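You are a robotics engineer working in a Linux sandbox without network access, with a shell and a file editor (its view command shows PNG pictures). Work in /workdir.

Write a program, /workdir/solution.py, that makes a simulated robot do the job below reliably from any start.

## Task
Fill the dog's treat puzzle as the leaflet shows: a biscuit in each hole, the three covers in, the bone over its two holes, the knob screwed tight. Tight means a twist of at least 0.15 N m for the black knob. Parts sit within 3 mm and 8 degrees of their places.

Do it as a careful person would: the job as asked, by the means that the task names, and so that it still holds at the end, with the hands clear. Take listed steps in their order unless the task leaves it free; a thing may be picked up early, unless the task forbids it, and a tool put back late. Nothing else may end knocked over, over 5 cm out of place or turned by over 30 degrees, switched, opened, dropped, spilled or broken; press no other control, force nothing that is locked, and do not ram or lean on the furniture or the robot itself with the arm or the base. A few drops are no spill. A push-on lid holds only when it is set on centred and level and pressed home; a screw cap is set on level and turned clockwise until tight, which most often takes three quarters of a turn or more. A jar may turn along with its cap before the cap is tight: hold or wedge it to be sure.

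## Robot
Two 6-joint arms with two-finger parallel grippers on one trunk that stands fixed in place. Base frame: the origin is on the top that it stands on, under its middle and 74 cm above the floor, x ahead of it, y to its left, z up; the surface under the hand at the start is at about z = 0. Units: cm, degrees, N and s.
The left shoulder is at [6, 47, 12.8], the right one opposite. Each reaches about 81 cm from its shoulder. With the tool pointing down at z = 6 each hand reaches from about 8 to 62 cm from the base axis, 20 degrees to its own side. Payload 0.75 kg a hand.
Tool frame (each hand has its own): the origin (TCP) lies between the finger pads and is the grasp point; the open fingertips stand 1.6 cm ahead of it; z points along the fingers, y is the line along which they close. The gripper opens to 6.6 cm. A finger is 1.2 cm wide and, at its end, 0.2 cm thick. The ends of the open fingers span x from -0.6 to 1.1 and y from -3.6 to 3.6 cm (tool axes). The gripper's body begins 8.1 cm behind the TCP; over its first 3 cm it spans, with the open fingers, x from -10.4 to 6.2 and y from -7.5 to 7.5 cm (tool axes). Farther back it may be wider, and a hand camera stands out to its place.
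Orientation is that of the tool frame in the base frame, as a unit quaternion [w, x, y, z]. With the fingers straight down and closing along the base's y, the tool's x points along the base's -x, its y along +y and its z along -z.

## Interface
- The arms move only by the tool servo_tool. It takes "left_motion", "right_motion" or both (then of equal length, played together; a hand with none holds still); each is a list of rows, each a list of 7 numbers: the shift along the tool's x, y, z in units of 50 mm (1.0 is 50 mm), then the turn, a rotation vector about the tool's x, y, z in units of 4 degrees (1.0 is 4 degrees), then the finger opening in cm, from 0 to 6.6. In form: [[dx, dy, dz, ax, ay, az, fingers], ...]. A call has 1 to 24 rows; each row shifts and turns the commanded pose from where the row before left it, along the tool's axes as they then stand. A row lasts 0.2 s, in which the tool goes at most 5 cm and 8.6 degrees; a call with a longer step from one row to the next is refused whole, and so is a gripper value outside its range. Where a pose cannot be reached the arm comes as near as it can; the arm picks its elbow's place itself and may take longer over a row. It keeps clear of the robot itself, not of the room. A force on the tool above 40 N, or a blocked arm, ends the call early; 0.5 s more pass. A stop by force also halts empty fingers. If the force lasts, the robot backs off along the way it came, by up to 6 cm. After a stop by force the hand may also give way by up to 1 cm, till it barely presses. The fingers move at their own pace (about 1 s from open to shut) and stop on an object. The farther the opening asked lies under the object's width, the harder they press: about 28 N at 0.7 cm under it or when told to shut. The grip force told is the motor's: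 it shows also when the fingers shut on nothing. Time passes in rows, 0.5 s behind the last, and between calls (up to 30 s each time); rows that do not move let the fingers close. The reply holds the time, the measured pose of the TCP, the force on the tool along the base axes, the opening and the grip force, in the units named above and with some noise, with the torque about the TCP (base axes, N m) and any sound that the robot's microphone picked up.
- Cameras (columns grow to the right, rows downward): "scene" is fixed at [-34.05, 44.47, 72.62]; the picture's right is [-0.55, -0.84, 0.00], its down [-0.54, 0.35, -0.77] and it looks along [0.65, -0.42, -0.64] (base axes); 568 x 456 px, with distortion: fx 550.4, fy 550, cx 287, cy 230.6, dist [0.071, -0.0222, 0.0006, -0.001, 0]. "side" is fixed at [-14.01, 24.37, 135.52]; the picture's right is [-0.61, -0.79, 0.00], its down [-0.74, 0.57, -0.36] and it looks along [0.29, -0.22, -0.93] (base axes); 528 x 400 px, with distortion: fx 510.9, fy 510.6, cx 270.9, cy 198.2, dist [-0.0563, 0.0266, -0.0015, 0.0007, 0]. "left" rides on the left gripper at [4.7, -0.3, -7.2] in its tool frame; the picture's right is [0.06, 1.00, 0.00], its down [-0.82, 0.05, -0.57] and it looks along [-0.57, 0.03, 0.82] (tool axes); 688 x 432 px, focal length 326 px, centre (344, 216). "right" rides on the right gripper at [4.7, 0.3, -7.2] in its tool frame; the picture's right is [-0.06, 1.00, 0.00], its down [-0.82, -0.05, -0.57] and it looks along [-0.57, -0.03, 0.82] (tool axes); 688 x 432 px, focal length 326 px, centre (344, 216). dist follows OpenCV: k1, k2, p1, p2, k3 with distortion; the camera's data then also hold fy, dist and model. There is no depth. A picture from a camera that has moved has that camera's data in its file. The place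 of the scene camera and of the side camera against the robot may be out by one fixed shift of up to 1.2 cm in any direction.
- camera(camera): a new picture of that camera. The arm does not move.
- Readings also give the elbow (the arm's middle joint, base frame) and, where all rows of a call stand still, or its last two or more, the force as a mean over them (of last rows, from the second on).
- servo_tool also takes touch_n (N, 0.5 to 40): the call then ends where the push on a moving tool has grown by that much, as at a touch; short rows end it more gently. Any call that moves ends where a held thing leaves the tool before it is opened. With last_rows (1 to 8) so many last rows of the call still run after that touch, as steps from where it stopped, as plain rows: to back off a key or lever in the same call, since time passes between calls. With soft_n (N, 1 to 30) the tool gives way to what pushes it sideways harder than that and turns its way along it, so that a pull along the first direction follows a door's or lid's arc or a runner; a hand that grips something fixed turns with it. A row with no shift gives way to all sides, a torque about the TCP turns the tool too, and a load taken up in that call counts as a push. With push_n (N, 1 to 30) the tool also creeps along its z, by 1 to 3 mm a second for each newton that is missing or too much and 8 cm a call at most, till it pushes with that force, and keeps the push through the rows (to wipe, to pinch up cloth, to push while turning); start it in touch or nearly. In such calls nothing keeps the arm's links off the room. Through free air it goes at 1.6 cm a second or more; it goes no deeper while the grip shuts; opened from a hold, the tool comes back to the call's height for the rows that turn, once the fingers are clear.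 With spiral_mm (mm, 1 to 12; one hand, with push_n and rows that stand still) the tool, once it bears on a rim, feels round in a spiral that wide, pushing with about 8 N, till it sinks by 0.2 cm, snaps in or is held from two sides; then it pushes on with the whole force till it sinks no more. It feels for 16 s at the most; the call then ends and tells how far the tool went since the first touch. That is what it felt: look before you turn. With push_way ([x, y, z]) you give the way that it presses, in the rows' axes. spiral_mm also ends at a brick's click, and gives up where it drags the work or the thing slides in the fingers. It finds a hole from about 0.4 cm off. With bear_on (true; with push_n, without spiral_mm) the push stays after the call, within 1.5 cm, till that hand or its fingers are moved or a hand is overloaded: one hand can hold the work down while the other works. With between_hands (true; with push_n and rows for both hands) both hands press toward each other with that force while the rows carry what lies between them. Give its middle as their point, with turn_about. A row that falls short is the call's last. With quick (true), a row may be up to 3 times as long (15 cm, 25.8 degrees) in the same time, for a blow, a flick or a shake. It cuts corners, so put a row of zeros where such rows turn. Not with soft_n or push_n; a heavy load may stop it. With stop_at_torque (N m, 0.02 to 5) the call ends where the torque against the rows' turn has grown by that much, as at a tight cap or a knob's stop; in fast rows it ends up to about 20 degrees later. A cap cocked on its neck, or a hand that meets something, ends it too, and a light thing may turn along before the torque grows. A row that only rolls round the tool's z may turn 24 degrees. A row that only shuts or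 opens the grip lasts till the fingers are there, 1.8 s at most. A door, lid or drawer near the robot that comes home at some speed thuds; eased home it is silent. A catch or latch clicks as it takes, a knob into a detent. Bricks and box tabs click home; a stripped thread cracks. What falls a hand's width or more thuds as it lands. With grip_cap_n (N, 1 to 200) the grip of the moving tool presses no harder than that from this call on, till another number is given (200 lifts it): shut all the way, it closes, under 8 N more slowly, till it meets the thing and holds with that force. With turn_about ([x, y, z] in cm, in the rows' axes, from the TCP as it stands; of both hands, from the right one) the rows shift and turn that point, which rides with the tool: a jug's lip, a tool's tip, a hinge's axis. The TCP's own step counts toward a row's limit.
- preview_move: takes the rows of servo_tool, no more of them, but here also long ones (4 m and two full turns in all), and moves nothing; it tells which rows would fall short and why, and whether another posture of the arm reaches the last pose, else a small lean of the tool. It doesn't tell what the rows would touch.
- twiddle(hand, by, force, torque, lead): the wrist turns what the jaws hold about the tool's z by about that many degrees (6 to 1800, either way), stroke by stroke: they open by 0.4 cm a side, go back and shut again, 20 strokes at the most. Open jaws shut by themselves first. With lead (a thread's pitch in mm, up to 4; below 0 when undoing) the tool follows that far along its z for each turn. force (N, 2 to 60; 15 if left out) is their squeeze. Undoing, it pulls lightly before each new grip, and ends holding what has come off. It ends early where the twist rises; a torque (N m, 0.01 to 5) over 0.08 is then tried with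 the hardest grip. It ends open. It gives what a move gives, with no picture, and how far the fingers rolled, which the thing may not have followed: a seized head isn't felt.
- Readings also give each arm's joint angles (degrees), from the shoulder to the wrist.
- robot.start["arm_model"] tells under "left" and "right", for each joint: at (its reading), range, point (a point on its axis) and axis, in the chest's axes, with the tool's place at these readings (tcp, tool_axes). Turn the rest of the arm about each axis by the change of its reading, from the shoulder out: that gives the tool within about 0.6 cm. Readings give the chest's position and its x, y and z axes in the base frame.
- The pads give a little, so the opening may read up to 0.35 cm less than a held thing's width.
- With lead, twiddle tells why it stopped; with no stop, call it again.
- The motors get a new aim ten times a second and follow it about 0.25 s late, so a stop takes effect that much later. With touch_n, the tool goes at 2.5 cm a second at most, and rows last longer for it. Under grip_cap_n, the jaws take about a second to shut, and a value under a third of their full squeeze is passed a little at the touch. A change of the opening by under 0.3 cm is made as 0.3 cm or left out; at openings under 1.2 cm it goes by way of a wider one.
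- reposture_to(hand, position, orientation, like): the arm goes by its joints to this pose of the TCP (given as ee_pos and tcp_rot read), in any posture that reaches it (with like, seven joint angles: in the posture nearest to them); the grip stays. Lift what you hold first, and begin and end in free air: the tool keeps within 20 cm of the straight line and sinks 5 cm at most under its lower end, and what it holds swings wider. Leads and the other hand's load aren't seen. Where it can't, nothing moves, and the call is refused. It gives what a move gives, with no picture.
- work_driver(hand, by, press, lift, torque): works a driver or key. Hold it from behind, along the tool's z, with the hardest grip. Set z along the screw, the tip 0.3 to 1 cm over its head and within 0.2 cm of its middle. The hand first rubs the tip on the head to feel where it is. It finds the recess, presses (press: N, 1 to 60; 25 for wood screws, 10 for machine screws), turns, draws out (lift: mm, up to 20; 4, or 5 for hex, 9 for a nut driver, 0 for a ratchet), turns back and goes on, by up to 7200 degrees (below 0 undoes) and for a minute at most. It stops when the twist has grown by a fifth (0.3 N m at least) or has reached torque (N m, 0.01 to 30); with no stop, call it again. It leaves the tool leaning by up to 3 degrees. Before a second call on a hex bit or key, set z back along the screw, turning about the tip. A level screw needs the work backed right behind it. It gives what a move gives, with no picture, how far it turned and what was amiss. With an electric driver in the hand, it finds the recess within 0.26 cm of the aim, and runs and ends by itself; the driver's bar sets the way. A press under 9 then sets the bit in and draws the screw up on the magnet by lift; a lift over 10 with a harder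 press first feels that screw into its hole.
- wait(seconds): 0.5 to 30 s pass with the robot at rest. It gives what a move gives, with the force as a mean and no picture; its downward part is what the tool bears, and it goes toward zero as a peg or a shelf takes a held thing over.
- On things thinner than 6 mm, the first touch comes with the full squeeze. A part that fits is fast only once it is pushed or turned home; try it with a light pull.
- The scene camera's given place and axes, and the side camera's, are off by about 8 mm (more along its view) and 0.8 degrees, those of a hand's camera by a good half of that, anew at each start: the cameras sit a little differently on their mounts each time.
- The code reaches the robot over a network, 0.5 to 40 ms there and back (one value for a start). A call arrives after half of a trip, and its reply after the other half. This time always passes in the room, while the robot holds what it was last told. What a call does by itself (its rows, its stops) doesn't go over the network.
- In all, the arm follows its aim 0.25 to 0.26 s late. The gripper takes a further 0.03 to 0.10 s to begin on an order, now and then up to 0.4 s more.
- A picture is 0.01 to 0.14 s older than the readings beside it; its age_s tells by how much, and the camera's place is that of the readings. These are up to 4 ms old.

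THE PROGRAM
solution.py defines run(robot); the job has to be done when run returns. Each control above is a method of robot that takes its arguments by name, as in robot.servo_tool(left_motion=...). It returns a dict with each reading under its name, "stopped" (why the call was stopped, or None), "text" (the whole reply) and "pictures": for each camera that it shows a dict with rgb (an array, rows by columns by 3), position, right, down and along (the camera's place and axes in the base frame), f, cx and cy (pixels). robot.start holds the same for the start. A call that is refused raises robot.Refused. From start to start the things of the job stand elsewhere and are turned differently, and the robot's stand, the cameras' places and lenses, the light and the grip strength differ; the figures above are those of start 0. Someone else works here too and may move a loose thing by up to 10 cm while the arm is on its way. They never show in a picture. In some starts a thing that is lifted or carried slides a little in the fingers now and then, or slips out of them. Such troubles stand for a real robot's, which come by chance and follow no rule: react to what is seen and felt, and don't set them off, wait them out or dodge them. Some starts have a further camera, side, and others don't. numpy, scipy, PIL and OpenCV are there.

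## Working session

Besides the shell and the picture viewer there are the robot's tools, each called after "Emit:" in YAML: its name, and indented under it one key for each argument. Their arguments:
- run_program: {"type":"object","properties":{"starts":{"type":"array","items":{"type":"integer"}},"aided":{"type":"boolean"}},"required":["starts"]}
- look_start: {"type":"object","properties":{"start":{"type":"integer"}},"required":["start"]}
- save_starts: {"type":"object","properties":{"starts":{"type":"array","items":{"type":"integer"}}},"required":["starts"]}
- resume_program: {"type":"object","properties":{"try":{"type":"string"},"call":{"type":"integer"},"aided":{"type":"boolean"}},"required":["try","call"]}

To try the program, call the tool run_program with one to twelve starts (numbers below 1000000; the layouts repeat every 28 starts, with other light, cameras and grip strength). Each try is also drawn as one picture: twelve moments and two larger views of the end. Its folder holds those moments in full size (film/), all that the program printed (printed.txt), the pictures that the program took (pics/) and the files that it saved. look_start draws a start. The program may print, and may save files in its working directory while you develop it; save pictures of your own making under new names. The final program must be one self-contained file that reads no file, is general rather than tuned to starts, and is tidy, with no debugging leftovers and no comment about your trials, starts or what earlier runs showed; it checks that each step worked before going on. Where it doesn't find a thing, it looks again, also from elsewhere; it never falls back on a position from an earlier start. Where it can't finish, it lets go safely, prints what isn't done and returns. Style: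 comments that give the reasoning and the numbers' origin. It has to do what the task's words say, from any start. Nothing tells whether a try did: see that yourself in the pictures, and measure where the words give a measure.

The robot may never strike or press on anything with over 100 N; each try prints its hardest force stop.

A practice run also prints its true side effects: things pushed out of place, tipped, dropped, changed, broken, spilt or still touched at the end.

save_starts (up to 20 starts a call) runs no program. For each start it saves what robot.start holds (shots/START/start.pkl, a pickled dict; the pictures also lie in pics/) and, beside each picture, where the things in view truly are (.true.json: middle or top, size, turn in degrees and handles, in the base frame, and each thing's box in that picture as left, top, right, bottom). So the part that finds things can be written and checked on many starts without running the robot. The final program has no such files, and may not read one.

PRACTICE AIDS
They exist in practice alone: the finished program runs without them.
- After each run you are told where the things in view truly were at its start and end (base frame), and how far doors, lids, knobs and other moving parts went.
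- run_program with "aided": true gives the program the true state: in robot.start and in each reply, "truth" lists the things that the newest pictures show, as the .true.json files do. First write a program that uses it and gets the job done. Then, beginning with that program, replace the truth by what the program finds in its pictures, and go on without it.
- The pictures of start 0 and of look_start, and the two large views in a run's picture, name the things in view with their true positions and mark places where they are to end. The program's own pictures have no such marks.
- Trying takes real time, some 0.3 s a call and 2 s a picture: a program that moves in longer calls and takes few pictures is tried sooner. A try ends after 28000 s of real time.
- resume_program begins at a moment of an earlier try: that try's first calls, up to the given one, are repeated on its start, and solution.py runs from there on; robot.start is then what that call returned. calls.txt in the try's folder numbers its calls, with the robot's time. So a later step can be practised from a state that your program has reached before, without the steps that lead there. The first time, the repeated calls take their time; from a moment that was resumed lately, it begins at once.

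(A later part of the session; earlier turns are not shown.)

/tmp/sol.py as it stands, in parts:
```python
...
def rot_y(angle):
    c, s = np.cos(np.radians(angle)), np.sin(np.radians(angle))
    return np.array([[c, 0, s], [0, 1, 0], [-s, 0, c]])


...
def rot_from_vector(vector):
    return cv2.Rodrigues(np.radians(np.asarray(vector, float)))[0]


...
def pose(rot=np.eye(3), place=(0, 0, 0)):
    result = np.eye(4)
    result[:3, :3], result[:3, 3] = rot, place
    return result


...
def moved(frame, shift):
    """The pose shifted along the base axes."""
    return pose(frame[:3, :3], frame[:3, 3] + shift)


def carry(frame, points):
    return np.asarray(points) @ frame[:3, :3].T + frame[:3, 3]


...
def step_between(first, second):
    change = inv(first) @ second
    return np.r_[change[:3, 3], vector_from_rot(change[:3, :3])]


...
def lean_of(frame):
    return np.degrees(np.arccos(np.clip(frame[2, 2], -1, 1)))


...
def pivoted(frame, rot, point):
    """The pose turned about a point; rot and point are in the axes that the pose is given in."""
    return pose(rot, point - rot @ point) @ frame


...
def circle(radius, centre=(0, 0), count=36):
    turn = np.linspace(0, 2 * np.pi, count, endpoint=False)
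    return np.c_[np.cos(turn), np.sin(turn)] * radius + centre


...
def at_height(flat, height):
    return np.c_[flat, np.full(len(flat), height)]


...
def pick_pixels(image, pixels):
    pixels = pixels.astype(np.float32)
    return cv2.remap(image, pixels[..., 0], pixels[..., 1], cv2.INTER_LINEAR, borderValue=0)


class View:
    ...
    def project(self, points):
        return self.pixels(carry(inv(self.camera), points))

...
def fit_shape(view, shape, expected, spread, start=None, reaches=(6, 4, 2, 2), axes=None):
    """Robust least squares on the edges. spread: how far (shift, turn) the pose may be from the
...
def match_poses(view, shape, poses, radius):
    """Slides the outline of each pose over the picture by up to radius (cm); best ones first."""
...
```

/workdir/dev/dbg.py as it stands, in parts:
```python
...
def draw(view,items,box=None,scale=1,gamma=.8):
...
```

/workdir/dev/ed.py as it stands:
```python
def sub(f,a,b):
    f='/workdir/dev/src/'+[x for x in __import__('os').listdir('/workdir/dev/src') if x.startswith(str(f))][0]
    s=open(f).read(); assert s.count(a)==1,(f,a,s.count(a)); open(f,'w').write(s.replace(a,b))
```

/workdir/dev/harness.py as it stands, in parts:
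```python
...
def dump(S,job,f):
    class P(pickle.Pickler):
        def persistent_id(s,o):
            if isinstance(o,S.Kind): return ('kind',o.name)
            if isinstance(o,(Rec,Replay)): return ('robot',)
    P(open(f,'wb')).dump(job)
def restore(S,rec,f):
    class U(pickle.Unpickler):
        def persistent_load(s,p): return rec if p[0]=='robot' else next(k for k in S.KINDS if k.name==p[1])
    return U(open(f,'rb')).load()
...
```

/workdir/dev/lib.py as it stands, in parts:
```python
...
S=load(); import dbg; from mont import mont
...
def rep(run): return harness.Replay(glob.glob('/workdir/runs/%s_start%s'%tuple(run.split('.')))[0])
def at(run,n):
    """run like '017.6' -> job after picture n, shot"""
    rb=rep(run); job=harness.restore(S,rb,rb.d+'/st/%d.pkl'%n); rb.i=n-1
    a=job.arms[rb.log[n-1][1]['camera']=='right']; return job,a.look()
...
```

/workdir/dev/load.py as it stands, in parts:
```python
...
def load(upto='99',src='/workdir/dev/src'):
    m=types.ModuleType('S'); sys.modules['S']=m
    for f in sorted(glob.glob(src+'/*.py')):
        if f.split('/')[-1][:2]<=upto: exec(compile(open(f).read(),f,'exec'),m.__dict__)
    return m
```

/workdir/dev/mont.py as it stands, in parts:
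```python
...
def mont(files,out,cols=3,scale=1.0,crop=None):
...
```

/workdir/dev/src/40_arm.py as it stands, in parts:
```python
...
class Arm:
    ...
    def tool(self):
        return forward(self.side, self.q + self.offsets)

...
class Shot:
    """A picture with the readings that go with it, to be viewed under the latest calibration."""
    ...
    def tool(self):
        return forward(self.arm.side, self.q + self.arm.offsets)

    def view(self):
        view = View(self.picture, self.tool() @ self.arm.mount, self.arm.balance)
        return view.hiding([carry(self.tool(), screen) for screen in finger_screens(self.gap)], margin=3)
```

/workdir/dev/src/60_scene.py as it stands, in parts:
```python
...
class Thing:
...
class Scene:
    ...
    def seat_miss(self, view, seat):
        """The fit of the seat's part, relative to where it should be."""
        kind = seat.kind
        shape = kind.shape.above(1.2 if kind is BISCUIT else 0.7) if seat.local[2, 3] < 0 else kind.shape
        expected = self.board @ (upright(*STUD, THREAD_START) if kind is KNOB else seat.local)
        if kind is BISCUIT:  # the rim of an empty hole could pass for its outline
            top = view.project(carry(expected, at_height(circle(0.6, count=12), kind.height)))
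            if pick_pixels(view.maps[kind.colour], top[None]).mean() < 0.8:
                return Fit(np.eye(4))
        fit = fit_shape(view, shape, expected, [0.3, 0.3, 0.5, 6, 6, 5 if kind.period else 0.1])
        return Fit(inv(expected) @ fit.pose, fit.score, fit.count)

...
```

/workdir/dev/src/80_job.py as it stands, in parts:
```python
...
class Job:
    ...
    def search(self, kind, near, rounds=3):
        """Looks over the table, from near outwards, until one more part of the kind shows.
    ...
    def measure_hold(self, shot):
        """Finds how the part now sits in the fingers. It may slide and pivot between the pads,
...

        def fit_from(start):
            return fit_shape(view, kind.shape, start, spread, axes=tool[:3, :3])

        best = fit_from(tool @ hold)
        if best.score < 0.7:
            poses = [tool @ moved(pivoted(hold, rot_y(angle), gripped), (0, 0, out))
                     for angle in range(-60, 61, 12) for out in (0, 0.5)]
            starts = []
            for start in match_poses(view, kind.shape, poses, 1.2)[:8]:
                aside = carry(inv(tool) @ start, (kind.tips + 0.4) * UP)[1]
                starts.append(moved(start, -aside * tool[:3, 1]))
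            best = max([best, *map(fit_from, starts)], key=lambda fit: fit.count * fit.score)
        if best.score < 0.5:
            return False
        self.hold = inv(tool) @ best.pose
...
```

```bash
cd /workdir/dev/src; sed -n 331,600p 80_job.py
```

```text
    def put_in(self, arm, seat, turn):
        kind, scene = seat.kind, self.scene
        for _ in range(3):
            self.line_up(arm, seat, turn)
            if self.insert(arm, seat, turn):
                break
            arm.settle(self.over_seat(seat, turn, max(seat.rim, 0) + 1.0)[:3, 3], 0.5, 0.4, self.hold[:3, 3], tries=3)
        else:
            raise Setback(f"the {seat.name} does not go in")
        self.check_grip()
        placed = arm.tool @ self.hold
        self.release()
        self.lose(kind, placed[:3, 3])  # until it has been seen to sit
        if kind is KNOB:  # a quarter turn starts the thread
            self.stroke(arm, placed, 100, stop_at_torque=TIGHT)
        arm.fingers(kind.width + (0.5 if kind is BISCUIT else 1.0))
        self.withdraw(arm)
        if not self.check_seat(arm.look().view(), seat):
            raise Setback(f"the {seat.name} does not sit right")
        self.lost = None
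        scene.fallen.discard(kind)

    def check_seat(self, view, seat):
        seat.filled = True  # the board is looked for with the part on it
        self.scene.track_board(view)
        seat.filled = sits(seat, self.scene.seat_miss(view, seat), 0.35)
        return seat.filled

    def put_down(self, arm, goal):
        scene, kind = self.scene, self.held.kind
        self.travel(arm, hover(arm, goal @ inv(self.hold), CARRY_HEIGHT + 0.5), rest=2)
        shot = arm.look()
        self.check_grip()
        known = self.measure_hold(shot)
        view = self.without_load(shot)
        scene.track_board(view)
        scene.survey(view, arm)
        if scene.obstacles(arm, near_margin=0.3).room(carry(goal, kind.shape.corners())) < 0:
            raise Setback(f"the place for the {kind.name} is not free")
        arm.straight(moved(goal, (1.2 if known else 2.5) * UP) @ inv(self.hold))
        self.lower(arm, goal[:3, 3] - 0.05 * UP)
        placed = arm.tool @ self.hold
        self.release()
        self.lose(kind, placed[:3, 3])  # until it has been seen to stand
        arm.fingers(kind.width + 1.0)
        self.withdraw(arm)
        found = locate(arm.look().view(), kind, levelled(goal), 1.0) if known and lean_of(goal) < 20 else None
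        if found is not None:
            scene.enter(kind, found)
            self.lost = None
            scene.fallen.discard(kind)

    def set_aside(self, arm):
        """Puts the held part on the table, to take it afresh."""
        scene, thing = self.scene, self.held
        thing.pose = arm.tool @ self.hold
        seat = next(seat for seat in scene.seats if seat.kind is thing.kind and not seat.filled)
        obstacles = scene.obstacles(arm, with_other_arm=False)
        move = plan_stopover(scene, thing, seat, lambda spot: plan_release(arm, thing.kind, self.hold, spot, obstacles), 20)
        if move.cost == np.inf:
            raise Setback(f"there is no place to put the {thing.kind.name} down")
        self.put_down(arm, move.goal)

    def fill(self, seat):
        """One move of a part towards the seat."""
        scene, kind = self.scene, seat.kind
        if not any(thing.kind is kind for thing in scene.loose):
            if not self.search(kind, scene.board[:3, 3]):
                raise Stuck(f"no {kind.name} is to be seen")
            return
        thing, move, direct = plan_fetch(scene, seat)
        if move.cost == np.inf:  # what is known may be out of date
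            scene.loose.remove(thing)
            self.lose(kind, thing.pose[:3, 3])
            raise Setback(f"no arm can bring the {kind.name} to its place")
        self.take(move.arm, thing, move.grip)
        if direct:
            self.put_in(move.arm, seat, move.turn)
        elif move.goal is None:
            self.set_aside(move.arm)
        else:
            self.put_down(move.arm, move.goal @ upright(0, 0, 0, move.turn))

    # ----- the knob -----

    def stroke(self, arm, knob, angle, step=7.5, **options):
        """Turns the hand clockwise about the knob's axis, following the thread. False at a torque stop."""
        about = upright(*knob[:3, 3])
        hand = inv(about) @ arm.tool
        turns = np.linspace(0, angle, int(np.ceil(angle / step)) + 1)[1:]
        tools = [about @ upright(0, 0, -PITCH * turn / 360, -turn) @ hand for turn in turns]
        tools = list(itertools.takewhile(lambda tool: arm.joints_for(moved(tool, 0.5 * UP)) is not None, tools))
        return not tools or arm.follow(tools, learn=False, **options)

    def sight_knob(self, arm, knob, radius):
        view = arm.look().view()
        found = locate(view, KNOB, knob, radius)
        if found is None:
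            self.scene.seats[-1].filled = False
            self.lose(KNOB, knob[:3, 3])
            raise Setback("the knob is not where it was")
        return upright(*found[:3, 3])

    def wind_back(self, arm, knob):
        """Takes the open hand to the start of a stroke. Returns the knob as seen, and the stroke's length."""
        length, yaw, tilt = plan_stroke(arm, knob, self.scene.obstacles(arm))
        if length < 30:
            raise Setback("there is no room to turn the knob")
        now = polar(arm.side, arm.tool)[3] + heading(arm.side, knob[:3, 3])
        arm.shift_to(arm.tool[:3, 3] + 0.3 * UP)
        arm.follow([moved(knob_grip(turned, tilt), knob[:3, 3] + 0.4 * UP)
                    for turned in np.linspace(now, yaw, int(abs(yaw - now) / 7.5) + 2)], rest=1)
        knob = self.sight_knob(arm, knob, 0.4)
        arm.settle(carry(knob @ knob_grip(yaw, tilt), PAD), 0.1, 0.15, PAD, tries=6)
        return knob, length

    def twist(self, arm, knob, steps, enough=np.inf):
        """Turns on in short steps until the wrist reads enough; returns the mean of the last readings."""
        torques = []
        while len(torques) < steps and (len(torques) < 3 or np.mean(torques[-3:]) < enough):
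            self.stroke(arm, knob, 5, step=2.5)
            torques.append(arm.torque[2])
        return np.mean(torques[-3:])

    def tighten(self):
        """Screws the knob down stroke by stroke, and then twists it until the wrist shows it to be tight."""
        scene, opening = self.scene, KNOB.width + 2 * SIDE_ROOM
        knob = scene.board @ upright(*STUD, (THREAD_START + BONE.height) / 2)
        strokes = {arm: plan_stroke(arm, knob, scene.obstacles(arm, with_other_arm=False)) for arm in self.arms}
        arm = max(self.arms, key=lambda arm: strokes[arm][0] - 4 * strokes[arm][2] - apart(arm.tool, knob))
        _, yaw, tilt = strokes[arm]
        arm.opening = opening
        self.travel(arm, hover(arm, moved(knob_grip(yaw, tilt), knob[:3, 3]), 4, along_fingers=True), rest=2)
        knob = self.sight_knob(arm, knob, 1.0)
        arm.straight(moved(knob_grip(yaw, tilt), knob[:3, 3] + 0.5 * UP), length=1.0)
        is_down = False
        for _ in range(60):  # it takes 6 turns, and a stroke is 40 to 320 degrees
            knob, length = self.wind_back(arm, knob)
            idle = self.twist(arm, knob, 3) if is_down else 0.0  # the wrist's own friction, about 0.1 N m
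            arm.fingers(0, KNOB.squeeze)
            if arm.gap < KNOB.width - 0.55:
                raise Setback("the knob is not in the fingers")
            if is_down:
                # A stop by torque lets the hand spring back, so the last twist is made without one.
                # Twice the twist that is asked for covers the readings' scatter; the pads slip at about 0.4 N m.
                self.tight = self.twist(arm, knob, 10, idle + 2 * TIGHT) > idle + 1.4 * TIGHT
                is_down = False
            elif self.stroke(arm, knob, length, stop_at_torque=TIGHT):
                knob = moved(knob, -PITCH * length / 360 * UP)
            else:
                is_down = True
            arm.fingers(opening)
            if self.tight:
                break
        self.withdraw(arm)
        if not self.tight or knob[2, 3] > scene.board[2, 3] + BONE.height + 0.3:
            self.tight = False
            raise Setback("the knob does not come down tight on the bone")

    # ----- the steps -----

    def inspect(self):
        """A last look at the covers and the bone, from a second side where one seems amiss."""
        scene = self.scene
        doubtful = [seat for seat in scene.seats if seat.kind not in (BISCUIT, KNOB)]
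        for turn in (0, 50, -50):
            shot = self.look_at(scene.board[:3, 3], 18, turn) if doubtful else None
            if shot is not None and scene.track_board(view := shot.view()):
                doubtful = [seat for seat in doubtful if not sits(seat, scene.seat_miss(view, seat), 0.35)]
        for seat in doubtful:
            seat.filled = False
            if seat.kind is BONE:
                raise Stuck("the bone has turned under the knob")
            self.lose(seat.kind, (scene.board @ seat.local)[:3, 3])
        self.inspected = not doubtful

    def free_hands(self):
        """Sets a held part down, or notes where it was lost, and takes low hands up."""
        if self.holder is not None:
            arm, kind = self.holder, self.held.kind
            arm.play([], 6, learn=False)  # empty fingers need a second to shut
            if self.gripping():
                if kind.lowest(arm.tool @ self.hold) < CARRY_HEIGHT - 1.5 and (place := way_out(arm, 3)) is not None:
                    arm.shift_to(place)
                self.set_aside(arm)
            else:
                self.lose(kind, arm.tool[:3, 3])
                self.release()
        for arm in self.arms:
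            if arm.opening == 0:
                arm.fingers(min(arm.gap + 1.0, OPEN))
            if arm.opening < OPEN and arm.tool[2, 3] < CARRY_HEIGHT + 3:
                self.withdraw(arm)

    def find_lost(self):
        """A fallen part is looked for at once, as it may lie in the way."""
        kind, place = self.lost
        self.scene.distrust(place, 25)
        self.search(kind, place, rounds=1)
        self.lost = None

    def steps_left(self):
        """What is still to do, as (name, action), in order."""
        steps = [] if self.calibrated else [("finding the board", self.calibrate)]
        steps += [(seat.name, functools.partial(self.fill, seat)) for seat in self.scene.seats if not seat.filled]
        steps += [] if self.tight else [("screwing the knob tight", self.tighten)]
        return steps + ([] if self.inspected else [("the last check", self.inspect)])

    def work(self):
        attempts = collections.Counter()
        while steps := self.steps_left():
            name, action = steps[0]
            attempts[name] += 1
            if attempts[name] > ATTEMPTS:
                raise Stuck(f"{ATTEMPTS} attempts did not do it")
            try:
                self.free_hands()
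                if self.lost is not None:
                    self.find_lost()
                else:
                    action()
            except Setback as setback:
                print(f"{name}: {setback}")

    def finish(self):
        for action in [self.free_hands] * 3 + [functools.partial(self.park, arm) for arm in self.arms]:
            try:
                action()
            except Setback as setback:
                print(f"clearing the hands: {setback}")


def run(robot):
    job = Job(robot)
    try:
        job.work()
        print("Done: all parts sit in their places and the knob is tight.")
    except Stuck as reason:
        print(f"Giving up, as {reason}. Not done: {', '.join(name for name, _ in job.steps_left())}.")
    finally:
        job.finish()
```

```bash
cd /workdir/dev; cat ed.py build.py load.py loader.py; echo ------; cat harness.py; echo ------; cat lib.py; echo -----; cat z15.py
```

```text
def sub(f,a,b):
    f='/workdir/dev/src/'+[x for x in __import__('os').listdir('/workdir/dev/src') if x.startswith(str(f))][0]
    s=open(f).read(); assert s.count(a)==1,(f,a,s.count(a)); open(f,'w').write(s.replace(a,b))
import glob,sys
parts=[open(f).read().strip('\n') for f in sorted(glob.glob('/workdir/dev/src/*.py'))]
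text=parts[0]+'\n\n'+'\n\n\n'.join(parts[1:])+'\n'
compile(text,'solution.py','exec')
open(sys.argv[1] if len(sys.argv)>1 else '/workdir/solution.py','w').write(text); print(text.count('\n'),'lines')
import glob,sys,types
def load(upto='99',src='/workdir/dev/src'):
    m=types.ModuleType('S'); sys.modules['S']=m
    for f in sorted(glob.glob(src+'/*.py')):
        if f.split('/')[-1][:2]<=upto: exec(compile(open(f).read(),f,'exec'),m.__dict__)
    return m
import sys
sys.path.insert(0,'/workdir/dev')
import harness
def run(robot): harness.main(robot)
------
"""dev only: logs all replies, traces the job's steps, replays offline"""
import sys,pickle,time,traceback,functools,copy,os,json
import numpy as np,cv2
np.set_printoptions(precision=2,suppress=True,linewidth=250)
STD=('time_s','left_','right_','chest','taken','left joints allow','right joints allow','stops so far')
class Rec:
    def __init__(s,robot): s._r=robot; s.start=robot.start; s.Refused=robot.Refused; s.log=[]; s.n=0; s.t=0; s.truth=robot.start.get('truth'); s.npic=0
    def __getattr__(s,name):
        def call(**kw):
            o=getattr(s._r,name)(**kw); s.n+=1; s.t=o.get('time_s',s.t); s.truth=o.get('truth',s.truth); r=dict(o)
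            if o.get('pictures'):
                s.npic+=1; r['pictures']={k:{**v,'rgb':cv2.imencode('.png',v['rgb'],[cv2.IMWRITE_PNG_COMPRESSION,1])[1]} for k,v in o['pictures'].items()}
            s.log.append((name,kw,r)); ex=[l for l in o['text'].split('\n') if l and not l.startswith(STD)]
            if ex or o.get('stopped'): print('   ! call',s.n,name,o.get('stopped'),ex)
            return o
        return call
    def save(s): pickle.dump((s.start,[None]*(s.n-len(s.log))+s.log),open('rec.pkl','wb'))
class Replay:
    class Refused(Exception): pass
    def __init__(s,d): s.start,s.log=pickle.load(open(d+'/rec.pkl','rb')); s.i=sum(x is None for x in s.log); s.d=d
    def __getattr__(s,name):
        def call(**kw):
            if s.i>=len(s.log): raise SystemExit('end of log')
            n,k,o=s.log[s.i]; s.i+=1
            if n!=name: raise SystemExit('diverged at %d'%s.i)
            o=dict(o)
            if o.get('pictures'): o['pictures']={k:{**v,'rgb':cv2.imdecode(v['rgb'],1)} for k,v in o['pictures'].items()}
            return o
        return call
def short(S,x):
    if isinstance(x,np.ndarray): return '[%.2f %.2f %.2f|%.1f %.1f]'%(*x[:3,3],S.yaw_of(x),S.lean_of(x)) if x.shape==(4,4) else str(x) if x.size<7 else 'arr'
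    if isinstance(x,(float,np.floating)): return '%.2f'%x
    if isinstance(x,S.Arm): return x.side[0].upper()
    if isinstance(x,S.Thing): return x.kind.name+short(S,x.pose)
    if isinstance(x,(S.Kind,S.Seat)): return x.name
    if isinstance(x,S.Fit): return 'fit%s s%.2f n%d'%(short(S,x.pose),x.score,x.count)
    if isinstance(x,S.Move): return 'move(%.1f %s tilt %.0f turn %d)'%(x.cost,x.arm and x.arm.side,np.degrees(np.arcsin(x.grip[2,0]))*-1 if x.grip is not None else 0,x.turn)+short(S,x.goal)
    if isinstance(x,(tuple,list)): return '('+' '.join(short(S,a) for a in x[:6])+')'
    if isinstance(x,(bool,np.bool_,int,str,type(None))): return str(x)
    return '_'
def trace(S,rec,extra={}):
    depth=[0]
    def wrap(cls,name,pre=True,post=None):
        f=getattr(cls,name,None)
        if f is None: return
        @functools.wraps(f)
        def g(*a,**k):
            head=' '*depth[0]+name+' '+' '.join(short(S,x) for x in a[1:])
            if pre: print('#%d t%.0f %s'%(rec.n,rec.t,head))
            depth[0]+=1; n0=rec.n; t0=time.process_time()
            try: r=f(*a,**k)
            except S.Setback as e:
                if not getattr(e,'told',0): e.told=1; print('#%d SETBACK in %s: %s'%(rec.n,name,e))
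                raise
            finally: depth[0]-=1
            if post or not pre: print('#%d   %s -> %s %s'%(rec.n,head if not pre else ' '*depth[0]+name,short(S,r),post(a,r,rec.n-n0,time.process_time()-t0) if post else ''))
            return r
        setattr(cls,name,g)
    def hold(a,r,n,t):
        j=a[0]; P=a[1].tool()@j.hold; tr=[x for x in (rec.truth or []) if j.held.kind.name.split()[0] in x['name'].replace('round dog','') and np.linalg.norm(np.array(x['centre'][:2])-P[:2,3])<3]
        return 'hold %s axis %s at %s %s'%(j.hold[:3,3],j.hold[:3,2]*57.3,short(S,P),[(x['centre'],x['yaw'],x['tilt']) for x in tr] or '')
    J=S.Job
    for n in 'calibrate search see_board take line_up put_in put_down set_aside tighten examine inspect find_lost'.split(): wrap(J,n)
    wrap(S,'plan_fetch',False,lambda a,r,n,t:'cpu %.1f'%t); wrap(S,'locate_fallen',False,lambda a,r,n,t:'cpu %.1f'%t); wrap(J,'twist',False); wrap(J,'sight',False); wrap(J,'measure_hold',False,hold); wrap(J,'lower',False,lambda a,r,n,t:'%d calls miss %s F %s'%(n,a[2]-S.carry(a[1].tool,a[0].hold[:3,3]),a[1].force))
    wrap(S.Arm,'settle',False,lambda a,r,n,t:'%d calls miss %s'%(n,a[1]-S.carry(a[0].tool,a[4] if len(a)>4 else np.zeros(3)))); wrap(S.Arm,'fingers',False,lambda a,r,n,t:'gap %.2f'%a[0].gap)
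    wrap(S.Scene,'track_board',False,lambda a,r,n,t:short(S,a[0].board)); wrap(S.Scene,'find_leaflet',False,lambda a,r,n,t:short(S,a[0].leaflet))
    wrap(S.Calibration,'solve',False,lambda a,r,n,t:'n %d cost %.1f'%(len(a[0].boards),a[0].cost)); wrap(J,'insert',False)
    wrap(J,'check_seat',False); wrap(S.Scene,'seat_miss',False); wrap(J,'wind_back',False)
    f=S.Scene.enter
    def enter(s,kind,placed,*a,**k):
        n=len(s.loose); r=f(s,kind,placed,*a,**k)
        if len(s.loose)>n: print('#%d    new %s %s'%(rec.n,kind.name,short(S,placed)))
        return r
    S.Scene.enter=enter
def dump(S,job,f):
    class P(pickle.Pickler):
        def persistent_id(s,o):
            if isinstance(o,S.Kind): return ('kind',o.name)
            if isinstance(o,(Rec,Replay)): return ('robot',)
    P(open(f,'wb')).dump(job)
def restore(S,rec,f):
    class U(pickle.Unpickler):
        def persistent_load(s,p): return rec if p[0]=='robot' else next(k for k in S.KINDS if k.name==p[1])
    return U(open(f,'rb')).load()
def checkpoints(S,rec,d):
    os.makedirs(d,exist_ok=True)
    for n in ('fill','put_in','tighten','free_hands'):
        def mk(f):
            def g(job,*a,**k):
                if not os.path.exists(f'{d}/{rec.n}.pkl') or isinstance(rec._r,Replay): dump(S,job,f'{d}/{rec.n}.pkl')
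                return f(job,*a,**k)
            return g
        setattr(S.Job,n,mk(getattr(S.Job,n)))
def looks(S,rec,job):
    """job state as it was when the picture of call n had been used"""
    os.makedirs('st',exist_ok=True); f=S.Arm.play; g=S.Arm.look; done=[None]
    def flush():
        if done[0]: dump(S,job,'st/%d.pkl'%done[0]); done[0]=None
    def play(*a,**k): flush(); return f(*a,**k)
    def look(*a,**k): flush(); r=g(*a,**k); done[0]=rec.n; return r
    S.Arm.play=play; S.Arm.look=look; rec.flush=flush
def resume(robot,run,n,fn,out='out.txt'):
    if out: sys.stdout=open(out,'w',buffering=1)
    from load import load
    S=load(); rec=Rec(robot); rec.n=n; trace(S,rec); job=restore(S,rec,f'/workdir/runs/{run}/ck/{n}.pkl'); t=time.time()
    if not isinstance(robot,Replay): checkpoints(S,rec,'ck'); looks(S,rec,job)
    try: fn(S,rec,job)
    except SystemExit as e: print('exit',e)
    except Exception: traceback.print_exc(file=sys.stdout)
    print('calls',rec.n,'pics',rec.npic,'wall %.0f cpu %.0f'%(time.time()-t,time.process_time()))
    if not isinstance(robot,Replay): rec.flush(); rec.save()
    return S,rec,job
def main(robot,after=None,out='out.txt',new=False):
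    if out: sys.stdout=open(out,'w',buffering=1)
    from load import load
    if not isinstance(robot,Replay): os.system('cp -r /workdir/dev/src .')
    S=load(src=robot.d+'/src') if isinstance(robot,Replay) and not new else load(); rec=Rec(robot); trace(S,rec); t=time.time(); job=S.Job(rec)
    if not isinstance(robot,Replay): checkpoints(S,rec,'ck'); looks(S,rec,job)
    if after: after(S,rec,job)
    S.Job.__new__=lambda c,*a:job if a else object.__new__(c); S.Job.__init__=lambda s,r:None
    try: S.run(rec)
    except SystemExit as e: print('exit',e)
    except Exception: traceback.print_exc(file=sys.stdout)
    print('calls',rec.n,'pics',rec.npic,'wall %.0f cpu %.0f'%(time.time()-t,time.process_time()))
    if not isinstance(robot,Replay): rec.flush(); rec.save()
    return S,rec,job
------
import harness,sys,glob,numpy as np,cv2,functools
from load import load
S=load(); import dbg; from mont import mont
short=lambda x:harness.short(S,x)
@functools.lru_cache(1)
def rep(run): return harness.Replay(glob.glob('/workdir/runs/%s_start%s'%tuple(run.split('.')))[0])
def at(run,n):
    """run like '017.6' -> job after picture n, shot"""
    rb=rep(run); job=harness.restore(S,rb,rb.d+'/st/%d.pkl'%n); rb.i=n-1
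    a=job.arms[rb.log[n-1][1]['camera']=='right']; return job,a.look()
def truth(run,n,name): return [(t['centre'],t['yaw'],t['tilt']) for t in rep(run).log[n-1][2].get('truth',[]) if name in t['name']]
def pics(run): return sorted(int(f.split('/')[-1][:-4]) for f in glob.glob(rep(run).d+'/st/*.pkl'))
def over(run,n,plain=False):
    job,sh=at(run,n); v=sh.view(); sc=job.scene; items=[]
    if sc.board is not None and not plain:
        items=[(S.BOARD,sc.board)]+[(t.kind.shape,t.pose) for t in sc.loose+sc.seated()]
        if job.held is not None: items.append((job.held.kind.shape,sh.tool()@job.hold))
    v.free[:]=1
    return dbg.draw(v,items),'%s #%d'%(run,n)
if __name__=='__main__':
    ims=[over(a.split(':')[0],int(n)) for a in sys.argv[1:] for n in a.split(':')[1].split(',')]
    mont(ims,'/workdir/view/m1.png',2,1 if len(ims)<5 else .85)
-----
from lib import *
import re
C=[]
for d in sorted(glob.glob('/workdir/runs/021_start*')):
    for l in open(d+'/out.txt'):
        if ' take ' in l: tk=l.split()[-1][:-1]; 
        m=re.search(r'^#(\d+) +measure_hold.*axis \[ *([-\d.]+).*\|[-\d.]+ ([\d.]+)\] \[\(\[.*\], [-\d.]+, (\d+)\)\]',l)
        if 'put_in' in l or 'put_down' in l: kind='biscuit' if 'biscuit' in l else 'o'
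        if m and kind=='biscuit' and (int(m[4])>3 or float(m[3])>3): print(d[-2:],m[1],'grip',tk,'axis',m[2],'meas',m[3],'true',m[4]); C.append(('021.'+d.split('start')[1],int(m[1])))
ims=[]
for run,n in C[::2][:8]:
    job,sh=at(run,n); ims.append((dbg.draw(sh.view(),[(S.BISCUIT.shape,sh.tool()@job.hold)],box=65,scale=3),'%s %d'%(run,n)))
mont(ims,'/workdir/view/m1.png',4,1)
```

```bash
cd /workdir/dev; cat > h1.py <<'EOF'
# collect held-part pictures with the state before them
from lib import *
import re,pickle,os
out=[]
for d in sorted(glob.glob('/workdir/runs/021_start*')):
    run='021.'+d.split('start')[1]; rb=rep(run)
    states=sorted([(int(os.path.basename(f)[:-4]),f) for f in glob.glob(d+'/st/*.pkl')+glob.glob(d+'/ck/*.pkl')])
    for l in open(d+'/out.txt'):
        m=re.search(r'^#(\d+) +measure_hold',l)
        if not m: continue
        n=int(m[1]); job,sh=at(run,n)
        if job.held is None: continue
        prev=harness.restore(S,rb,[f for k,f in states if k<n][-1])
        hold=prev.hold
        if hold is None or prev.held.kind is not job.held.kind: continue
        P=sh.tool()@job.hold
        tr=[x for x in rb.log[n-1][2].get('truth',[]) if job.held.kind.name.split()[0] in x['name'].replace('round dog','') and np.linalg.norm(np.array(x['centre'][:2])-P[:2,3])<3]
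        a=sh.arm
        out.append(dict(run=run,n=n,kind=job.held.kind.name,hold=hold,after=job.hold,side=a.side,offsets=a.offsets,mount=a.mount,balance=a.balance,q=sh.q,gap=sh.gap,pic={**sh.picture,'rgb':cv2.imencode('.png',sh.picture['rgb'])[1]},truth=tr))
pickle.dump(out,open('held021.pkl','wb')); print(len(out)); import collections; print(collections.Counter(o['kind'] for o in out)); print(out[0]['truth'])
EOF
OMP_NUM_THREADS=1 python h1.py
```

```text
251
Counter({'biscuit': 110, 'knob': 74, 'round cover': 17, 'square cover': 17, 'triangle cover': 17, 'bone': 16})
[{'name': 'round dog biscuit', 'centre': [24.3, 2.1, 9.1], 'size': [2.4, 2.4, 1.5], 'yaw': 21.0, 'tilt': 0, 'foot_top_z': [8.4, 9.9]}]
```

```bash
cd /workdir/dev; cat > h2.py <<'EOF'
from lib import *
import pickle,types,time
D=pickle.load(open('held021.pkl','rb'))
def shot(o):
    a=types.SimpleNamespace(side=o['side'],offsets=o['offsets'],mount=o['mount'],balance=o['balance'])
    return S.Shot(a,{**o['pic'],'rgb':cv2.imdecode(o['pic']['rgb'],1)},o['q'],o['gap'])
K={k.name:k for k in S.KINDS}
if __name__=='__main__':
  for o in D:
    if o['kind']!='biscuit' or not o['truth']: continue
    sh=shot(o); v=sh.view(); tool=sh.tool(); kind=K[o['kind']]; H=o['hold']
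    gripped=S.carry(H,(kind.tips+.4)*S.UP)
    square=S.rot_from_vector(np.degrees(np.cross(H[:3,2],H[:3,2]*(1,0,1))))
    hold=S.moved(S.pivoted(H,square,gripped),(0,-gripped[1],0))
    spread=[.5,.04,.5,.7,6,1.5]
    res=[]
    for sft,piv in [((0,0,0),0),((.12,0,0),0),((-.12,0,0),0),((0,0,.15),0),((0,0,-.15),0),((0,0,0),8),((0,0,0),-8)]:
        st=tool@S.moved(S.pivoted(hold,S.rot_y(piv),gripped),sft)
        f=S.fit_shape(v,kind.shape,tool@hold,spread,start=st,axes=tool[:3,:3],reaches=(6,4,2,2) if not res else (4,2,2))
        res.append((S.lean_of(f.pose),f.count,f.score))
    b=max(res,key=lambda r:r[1]*r[2]); t=o['truth'][0]['tilt']
    if abs(res[0][0]-t)>2.5 or abs(b[0]-t)>2.5: print(o['run'],o['n'],'true',t,'best %.1f'%b[0],' '.join('%.1f/%d/%.2f'%r for r in res))
EOF
OMP_NUM_THREADS=1 python h2.py
```

```text
021.11 56 true 0 best 1.0 7.0/35/0.65 0.3/9/0.17 1.0/47/0.96 3.5/17/0.31 1.1/47/0.96 1.1/47/0.96 7.0/33/0.62
021.11 141 true 1 best 6.6 7.0/30/0.61 0.6/8/0.17 6.5/30/0.62 1.2/8/0.17 6.6/31/0.65 8.2/13/0.29 6.6/31/0.65
021.12 53 true 1 best 1.9 7.1/38/0.76 1.7/27/0.56 1.9/46/1.00 1.8/29/0.59 1.9/46/1.00 1.9/46/1.00 7.1/39/0.78
021.12 56 true 8 best 8.7 0.4/38/0.76 0.4/38/0.76 8.7/42/0.89 0.4/38/0.76 0.5/39/0.78 8.7/43/0.91 0.4/38/0.76
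021.12 75 true 1 best 1.6 7.3/41/0.79 2.3/21/0.46 1.6/46/0.98 3.2/33/0.65 1.6/46/0.98 1.6/46/0.98 7.3/41/0.77
021.12 79 true 8 best 8.7 0.8/41/0.77 1.1/41/0.77 8.7/41/0.89 0.8/41/0.77 0.8/41/0.77 8.7/42/0.89 0.8/40/0.77
021.12 121 true 1 best 1.6 7.5/42/0.78 2.8/31/0.60 1.6/44/0.94 7.4/41/0.76 1.6/44/0.94 1.6/44/0.94 7.5/42/0.78
021.12 126 true 8 best 9.4 0.6/40/0.77 0.3/42/0.78 9.4/44/0.94 0.6/43/0.81 0.5/42/0.79 9.4/44/0.96 0.7/43/0.81
021.12 144 true 1 best 1.5 8.2/35/0.76 2.8/23/0.55 1.5/41/0.98 2.9/23/0.55 1.4/41/0.98 1.5/41/0.98 8.2/36/0.77
021.12 148 true 9 best 10.1 0.5/36/0.80 0.4/36/0.80 10.1/42/1.00 0.4/36/0.80 0.5/36/0.78 10.1/42/1.00 0.5/36/0.78
021.14 82 true 0 best 0.6 8.1/34/0.68 1.9/28/0.60 0.6/45/0.98 8.2/34/0.68 0.6/45/0.98 0.6/45/0.98 8.1/35/0.70
021.14 111 true 1 best 8.0 0.4/39/0.75 8.0/42/0.81 0.4/38/0.73 0.0/42/0.79 0.5/38/0.73 0.3/38/0.72 0.4/38/0.73
021.17 79 true 1 best 1.2 7.1/34/0.69 1.9/9/0.17 1.2/51/1.00 1.2/16/0.35 7.1/31/0.63 1.0/40/0.75 7.3/35/0.71
021.17 107 true 2 best 2.1 6.5/36/0.71 0.2/30/0.59 2.1/52/1.00 6.4/33/0.65 2.2/52/1.00 2.2/52/1.00 6.5/34/0.67
021.17 111 true 6 best 6.2 2.5/33/0.65 4.7/28/0.53 6.2/50/0.96 2.5/31/0.61 2.8/33/0.65 6.2/49/0.94 2.5/33/0.65
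021.17 158 true 2 best 1.2 7.9/35/0.71 2.7/27/0.55 1.2/45/0.96 7.9/38/0.78 1.2/44/0.96 1.2/44/0.96 7.9/35/0.71
021.17 163 true 9 best 9.1 0.5/37/0.76 0.4/37/0.74 9.1/45/0.98 0.6/38/0.78 0.5/37/0.76 9.1/45/0.98 0.6/38/0.78
021.17 182 true 1 best 8.5 8.3/33/0.66 0.7/11/0.21 8.5/34/0.68 0.7/11/0.21 6.5/29/0.58 2.9/23/0.45 13.6/29/0.55
021.25 55 true 1 best 1.2 7.7/39/0.71 2.6/17/0.31 1.2/48/0.92 7.2/27/0.47 1.2/47/0.92 1.2/47/0.92 7.7/39/0.71
021.25 59 true 8 best 7.9 0.9/34/0.63 1.3/35/0.64 7.9/44/0.85 1.1/35/0.65 1.0/33/0.61 7.9/42/0.81 1.0/34/0.63
021.4 55 true 1 best 0.2 8.3/22/0.56 0.2/39/0.93 1.0/6/0.14 0.2/39/0.93 2.1/8/0.20 8.5/18/0.43 0.2/37/0.93
021.5 79 true 2 best 2.2 6.6/40/0.77 5.4/26/0.51 2.2/47/0.98 6.6/40/0.77 2.2/47/0.98 2.2/48/0.98 6.6/39/0.75
021.5 82 true 8 best 8.7 0.8/40/0.77 0.8/41/0.79 8.4/46/0.96 0.8/40/0.77 0.8/40/0.77 8.7/47/0.96 0.8/40/0.77
```

```bash
cd /workdir/dev; cat > h3.py <<'EOF'
from h2 import *
import itertools,collections
err=collections.defaultdict(list); T=collections.defaultdict(list)
for o in D:
    if not o['truth']: continue
    sh=shot(o); v=sh.view(); tool=sh.tool(); kind=K[o['kind']]; H=o['hold']
    gripped=S.carry(H,(kind.tips+.4)*S.UP)
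    square=S.rot_from_vector(np.degrees(np.cross(H[:3,2],H[:3,2]*(1,0,1))))
    hold=S.moved(S.pivoted(H,square,gripped),(0,-gripped[1],0))
    spread=[.5,.04,.5,.7,6,6 if kind in S.RECESSES and kind.period else 1.5]
    res=[]; t0=time.process_time()
    f0=S.fit_shape(v,kind.shape,tool@hold,spread,axes=tool[:3,:3])
    for dx,piv in itertools.product((0,.15,-.15,.3,-.3),(0,8,-8)):
        st=tool@S.moved(S.pivoted(hold,S.rot_y(piv),gripped),(dx,0,0))
        res.append(S.fit_shape(v,kind.shape,tool@hold,spread,start=st,axes=tool[:3,:3],reaches=(4,2,2)))
    T[kind.name].append(time.process_time()-t0)
    b=max(res+[f0],key=lambda f:f.count*f.score); t=o['truth'][0]['tilt']
    err[kind.name].append((S.lean_of(f0.pose)-t,S.lean_of(b.pose)-t,f0.score,b.score,np.linalg.norm(f0.pose[:3,3]-b.pose[:3,3])))
    if abs(S.lean_of(b.pose)-t)>2.5 or b.score<.75: print(o['run'],o['n'],kind.name,'true',t,'first %.1f s%.2f best %.1f s%.2f'%(S.lean_of(f0.pose),f0.score,S.lean_of(b.pose),b.score))
for k,e in err.items():
    e=np.array(e); print(k,len(e),'rms first %.2f best %.2f'%tuple(np.sqrt((e[:,:2]**2).mean(0))),'score',np.percentile(e[:,2],[0,10,50]),np.percentile(e[:,3],[0,10,50]),'shift',np.percentile(e[:,4],[50,90,100]),'cpu %.2f'%np.mean(T[k]))
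EOF
OMP_NUM_THREADS=1 python h3.py
```

```text
021.12 175 round cover true 0 first 0.2 s0.73 best 0.1 s0.73
021.14 111 biscuit true 1 first 0.4 s0.75 best 8.0 s0.81
021.17 390 bone true 1 first 0.0 s0.72 best 0.0 s0.72
021.5 177 round cover true 0 first 0.2 s0.73 best 2.7 s0.74
biscuit 110 rms first 3.10 best 0.97 score [0.56 0.71 0.93] [0.76 0.88 0.96] shift [0.   0.14 0.4 ] cpu 0.07
round cover 17 rms first 0.77 best 0.80 score [0.53 0.73 0.83] [0.73 0.78 0.84] shift [0.   0.06 0.29] cpu 0.10
square cover 17 rms first 0.36 best 0.45 score [0.73 0.81 0.89] [0.75 0.85 0.91] shift [0.   0.01 0.02] cpu 0.10
triangle cover 17 rms first 0.53 best 0.41 score [0.7  0.77 0.86] [0.79 0.83 0.89] shift [0.01 0.16 0.26] cpu 0.10
bone 16 rms first 0.42 best 0.42 score [0.72 0.77 0.84] [0.72 0.8  0.86] shift [0.   0.04 0.05] cpu 0.10
knob 74 rms first 0.65 best 0.66 score [0.77 0.81 0.86] [0.8  0.83 0.88] shift [0.   0.02 0.03] cpu 0.08
```

```bash
cd /workdir/dev; cat > h4.py <<'EOF'
from h2 import *
import itertools,collections
ims=[]
for o in D:
    if (o['run'],o['n']) not in [('021.14',111),('021.5',177)]: continue
    sh=shot(o); v=sh.view(); tool=sh.tool(); kind=K[o['kind']]; H=o['hold']
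    gripped=S.carry(H,(kind.tips+.4)*S.UP)
    square=S.rot_from_vector(np.degrees(np.cross(H[:3,2],H[:3,2]*(1,0,1))))
    hold=S.moved(S.pivoted(H,square,gripped),(0,-gripped[1],0))
    spread=[.5,.04,.5,.7,6,6 if kind in S.RECESSES and kind.period else 1.5]
    res=[S.fit_shape(v,kind.shape,tool@hold,spread,axes=tool[:3,:3])]
    for dx,dz,piv in itertools.product((0,.15,-.15,.3,-.3),(0,.3,-.3),(0,8,-8)):
        st=tool@S.moved(S.pivoted(hold,S.rot_y(piv),gripped),(dx,0,dz))
        res.append(S.fit_shape(v,kind.shape,tool@hold,spread,start=st,axes=tool[:3,:3],reaches=(4,2,2)))
    b=max(res,key=lambda f:f.count*f.score)
    print(o['run'],sorted({(f.count,round(f.score,2),round(S.lean_of(f.pose))) for f in res})[::-1][:8],S.step_between(tool@hold,b.pose))
    for f in (res[0],b): ims.append((dbg.draw(v,[(kind.shape,f.pose)],box=65 if kind is S.BISCUIT else 100,scale=3 if kind is S.BISCUIT else 2),'%s %d'%(o['run'],o['n'])))
mont(ims,'/workdir/view/m1.png',4,1)
EOF
OMP_NUM_THREADS=1 python h4.py
```

```text
021.14 [(43, 0.81, 0), (42, 0.81, 8), (42, 0.79, 0), (41, 0.82, 8), (41, 0.8, 8), (41, 0.79, 8), (40, 0.75, 0), (39, 0.75, 0)] [ 0.02  0.   -0.12  0.14  0.3  -0.09]
021.5 [(67, 0.75, 0), (66, 0.74, 3), (66, 0.74, 0), (65, 0.73, 2), (65, 0.73, 0), (64, 0.72, 0), (58, 0.65, 2), (55, 0.62, 3)] [0.02 0.01 0.02 0.39 0.1  0.27]
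```

View /workdir/view/m1.png

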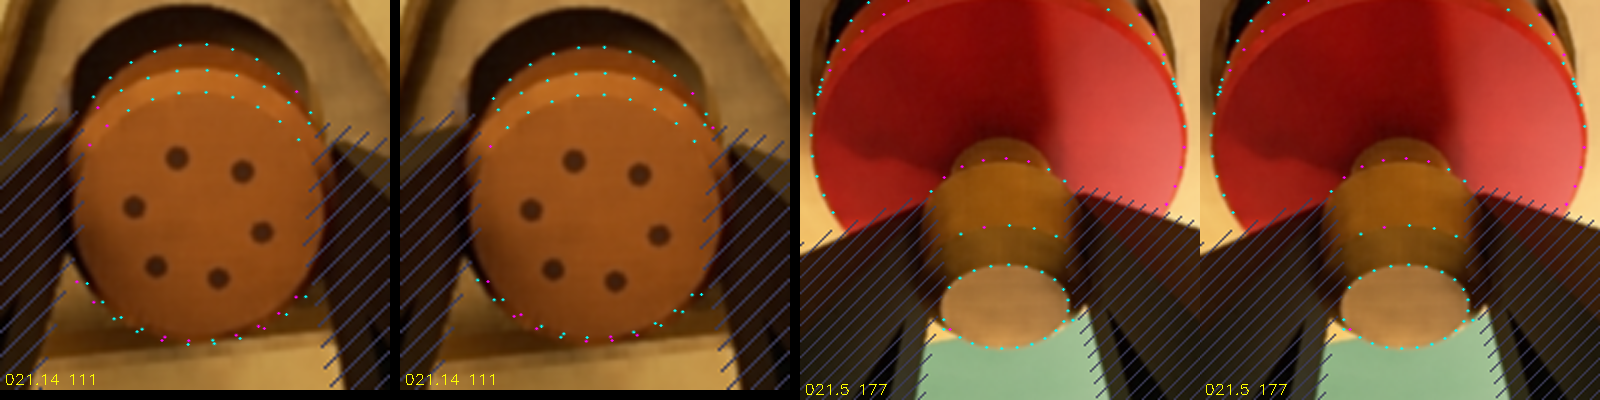

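```bash
cd /workdir/dev; cat > e1.py <<'EOF'
from ed import sub
sub(80,'''        def fit_from(start):
            return fit_shape(view, kind.shape, start, spread, axes=tool[:3, :3])

        best = fit_from(tool @ hold)
        if best.score < 0.7:
            poses = [tool @ moved(pivoted(hold, rot_y(angle), gripped), (0, 0, out))
                     for angle in range(-60, 61, 12) for out in (0, 0.5)]
            starts = []
            for start in match_poses(view, kind.shape, poses, 1.2)[:8]:
                aside = carry(inv(tool) @ start, (kind.tips + 0.4) * UP)[1]
                starts.append(moved(start, -aside * tool[:3, 1]))
            best = max([best, *map(fit_from, starts)], key=lambda fit: fit.count * fit.score)
        if best.score < 0.5:
''','''        def slid(angle, across, out):
            return tool @ moved(pivoted(hold, rot_y(angle), gripped), (across, 0, out))

        def merit(fit):
            """Of two fits that are about as good, the one that has pivoted less is the likelier."""
            return fit.count * fit.score * (1 - 0.01 * min(norm(step_between(tool @ hold, fit.pose)[3:]), 10))

        # The two edges of a bevel are easily taken for each other, so the fit is begun many times.
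        starts = itertools.product((0, 8, -8), (0, 0.15, -0.15, 0.3, -0.3), (0, 0.3, -0.3))
        fits = [fit_shape(view, kind.shape, tool @ hold, spread, slid(*start), (4, 2, 2), tool[:3, :3]) for start in starts]
        if max(fits, key=merit).score < 0.7:
            poses = [slid(angle, 0, out) for angle in range(-60, 61, 12) for out in (0, 0.5)]
            for start in match_poses(view, kind.shape, poses, 1.2)[:8]:
                aside = carry(inv(tool) @ start, (kind.tips + 0.4) * UP)[1]
                fits.append(fit_shape(view, kind.shape, moved(start, -aside * tool[:3, 1]), spread, axes=tool[:3, :3]))
        best = max(fits, key=merit)
        if best.score < 0.5:
''')
sub(60,'''            top = view.project(carry(expected, at_height(circle(0.6, count=12), kind.height)))
            if pick_pixels(view.maps[kind.colour], top[None]).mean() < 0.8:
''','''            top = np.vstack([circle(radius, count=12) for radius in (0.2, 0.4, 0.6, 0.8)])
            pixels = view.project(carry(expected, at_height(top, kind.height)))
            if np.median(pick_pixels(view.maps[kind.colour], pixels[None])) < 0.8:
''')
EOF
python e1.py; cat > h5.py <<'EOF'
from h2 import *
import collections
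err=collections.defaultdict(list)
for o in D:
    if not o['truth']: continue
    sh=shot(o); j=object.__new__(S.Job); j.held=S.Thing(K[o['kind']],None); j.hold=o['hold']
    ok=j.measure_hold(sh); P=sh.tool()@j.hold; t=o['truth'][0]['tilt']; err[o['kind']].append(S.lean_of(P)-t)
    if abs(S.lean_of(P)-t)>2.2 or not ok: print(o['run'],o['n'],o['kind'],ok,t,'%.1f'%S.lean_of(P))
for k,e in err.items(): print(k,len(e),'%.2f'%np.sqrt(np.mean(np.square(e))))
EOF
OMP_NUM_THREADS=1 python h5.py; cat y3.py y5.py
```

```text
biscuit 110 0.70
round cover 17 0.56
square cover 17 0.38
triangle cover 17 0.43
bone 16 0.41
knob 74 0.64
from lib import *
import pickle
D=pickle.load(open('/workdir/dev/seat018.pkl','rb'))
def view(o):
    v=S.View(o['picture'],o['tool']@o['mount'],o['balance'])
    return v.hiding([S.carry(o['tool'],sc) for sc in S.finger_screens(o['gap'])],margin=3)
def scene(o):
    sc=S.Scene([]); sc.board=o['board']
    for x,f in zip(sc.seats,o['filled']): x.filled=f
    return sc
if __name__=='__main__':
  ims=[]
  for o in D:
    sc=scene(o); seat=sc.seats[o['seat']]
    if seat.kind not in S.RECESSES: continue
    v=view(o); f=sc.seat_miss(v,seat)
    tr=[(t['centre'][2],t['tilt']) for t in o['truth'] if seat.name.split()[0] in t['name'].replace('round dog','')]
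    print(o['run'],o['n'],seat.name,short(f),'bz %.2f'%sc.board[2,3],tr)
    if f.pose[2,3]>.5:
        P=sc.board@seat.local@f.pose; im=dbg.draw(v,[(seat.kind.shape,P)]); ims.append((im,o['run']))
  mont(ims,'/workdir/view/m1.png',2,1)
from y3 import *
ims=[];R=[]
for o in D:
    sc=scene(o); v=view(o)
    for i,seat in enumerate(sc.seats[:5]):
        if i<3 and sc.seats[5+i].filled or i>2 and sc.seats[8].filled: continue
        P=sc.board@seat.local
        px=v.project(S.carry(P,S.at_height(np.vstack([S.circle(.3,count=6),S.circle(.65,count=12)]),1.5)))[None]
        free=S.pick_pixels(v.free,px)[0]>.99
        if free.mean()<.5: continue
        f=sc.seat_miss(v,seat)
        fill=S.pick_pixels(v.maps['biscuit'],px)[0][free].mean()
        c=v.project(S.carry(P,(0,0,3.6)))[None,None]
        br=np.median(S.pick_pixels(v.shade**2,px)[0][free].max(1)); 
        ring=v.project(S.carry(sc.board,S.at_height(S.circle(3.4,seat.local[:2,3],24),0)))[None]; rf=S.pick_pixels(v.free*v.maps['wood'],ring)[0]>.9
        b0=np.median(S.pick_pixels(v.shade**2,ring)[0][rf].max(1)) if rf.any() else 1
        R.append((seat.filled,i==o['seat'],f.score,f.count,fill,br/b0))
        if (not seat.filled and fill>.4) or (seat.filled and fill<.7): ims.append((dbg.draw(v,[(seat.kind.shape.above(1.2),P)],box=50,scale=2),'%s %d f%.2f s%.2f'%(o['run'],seat.filled,fill,f.score)))
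R=np.array(R,float)
for name,m in (('just put',R[:,1]>0),('filled',(R[:,0]>0)&(R[:,1]==0)),('empty',R[:,0]==0)):
    print(name,m.sum()); print(np.percentile(R[m,2:],[0,5,50,95,100],axis=0).T)
mont(ims[:32],'/workdir/view/m1.png',8,1)
```

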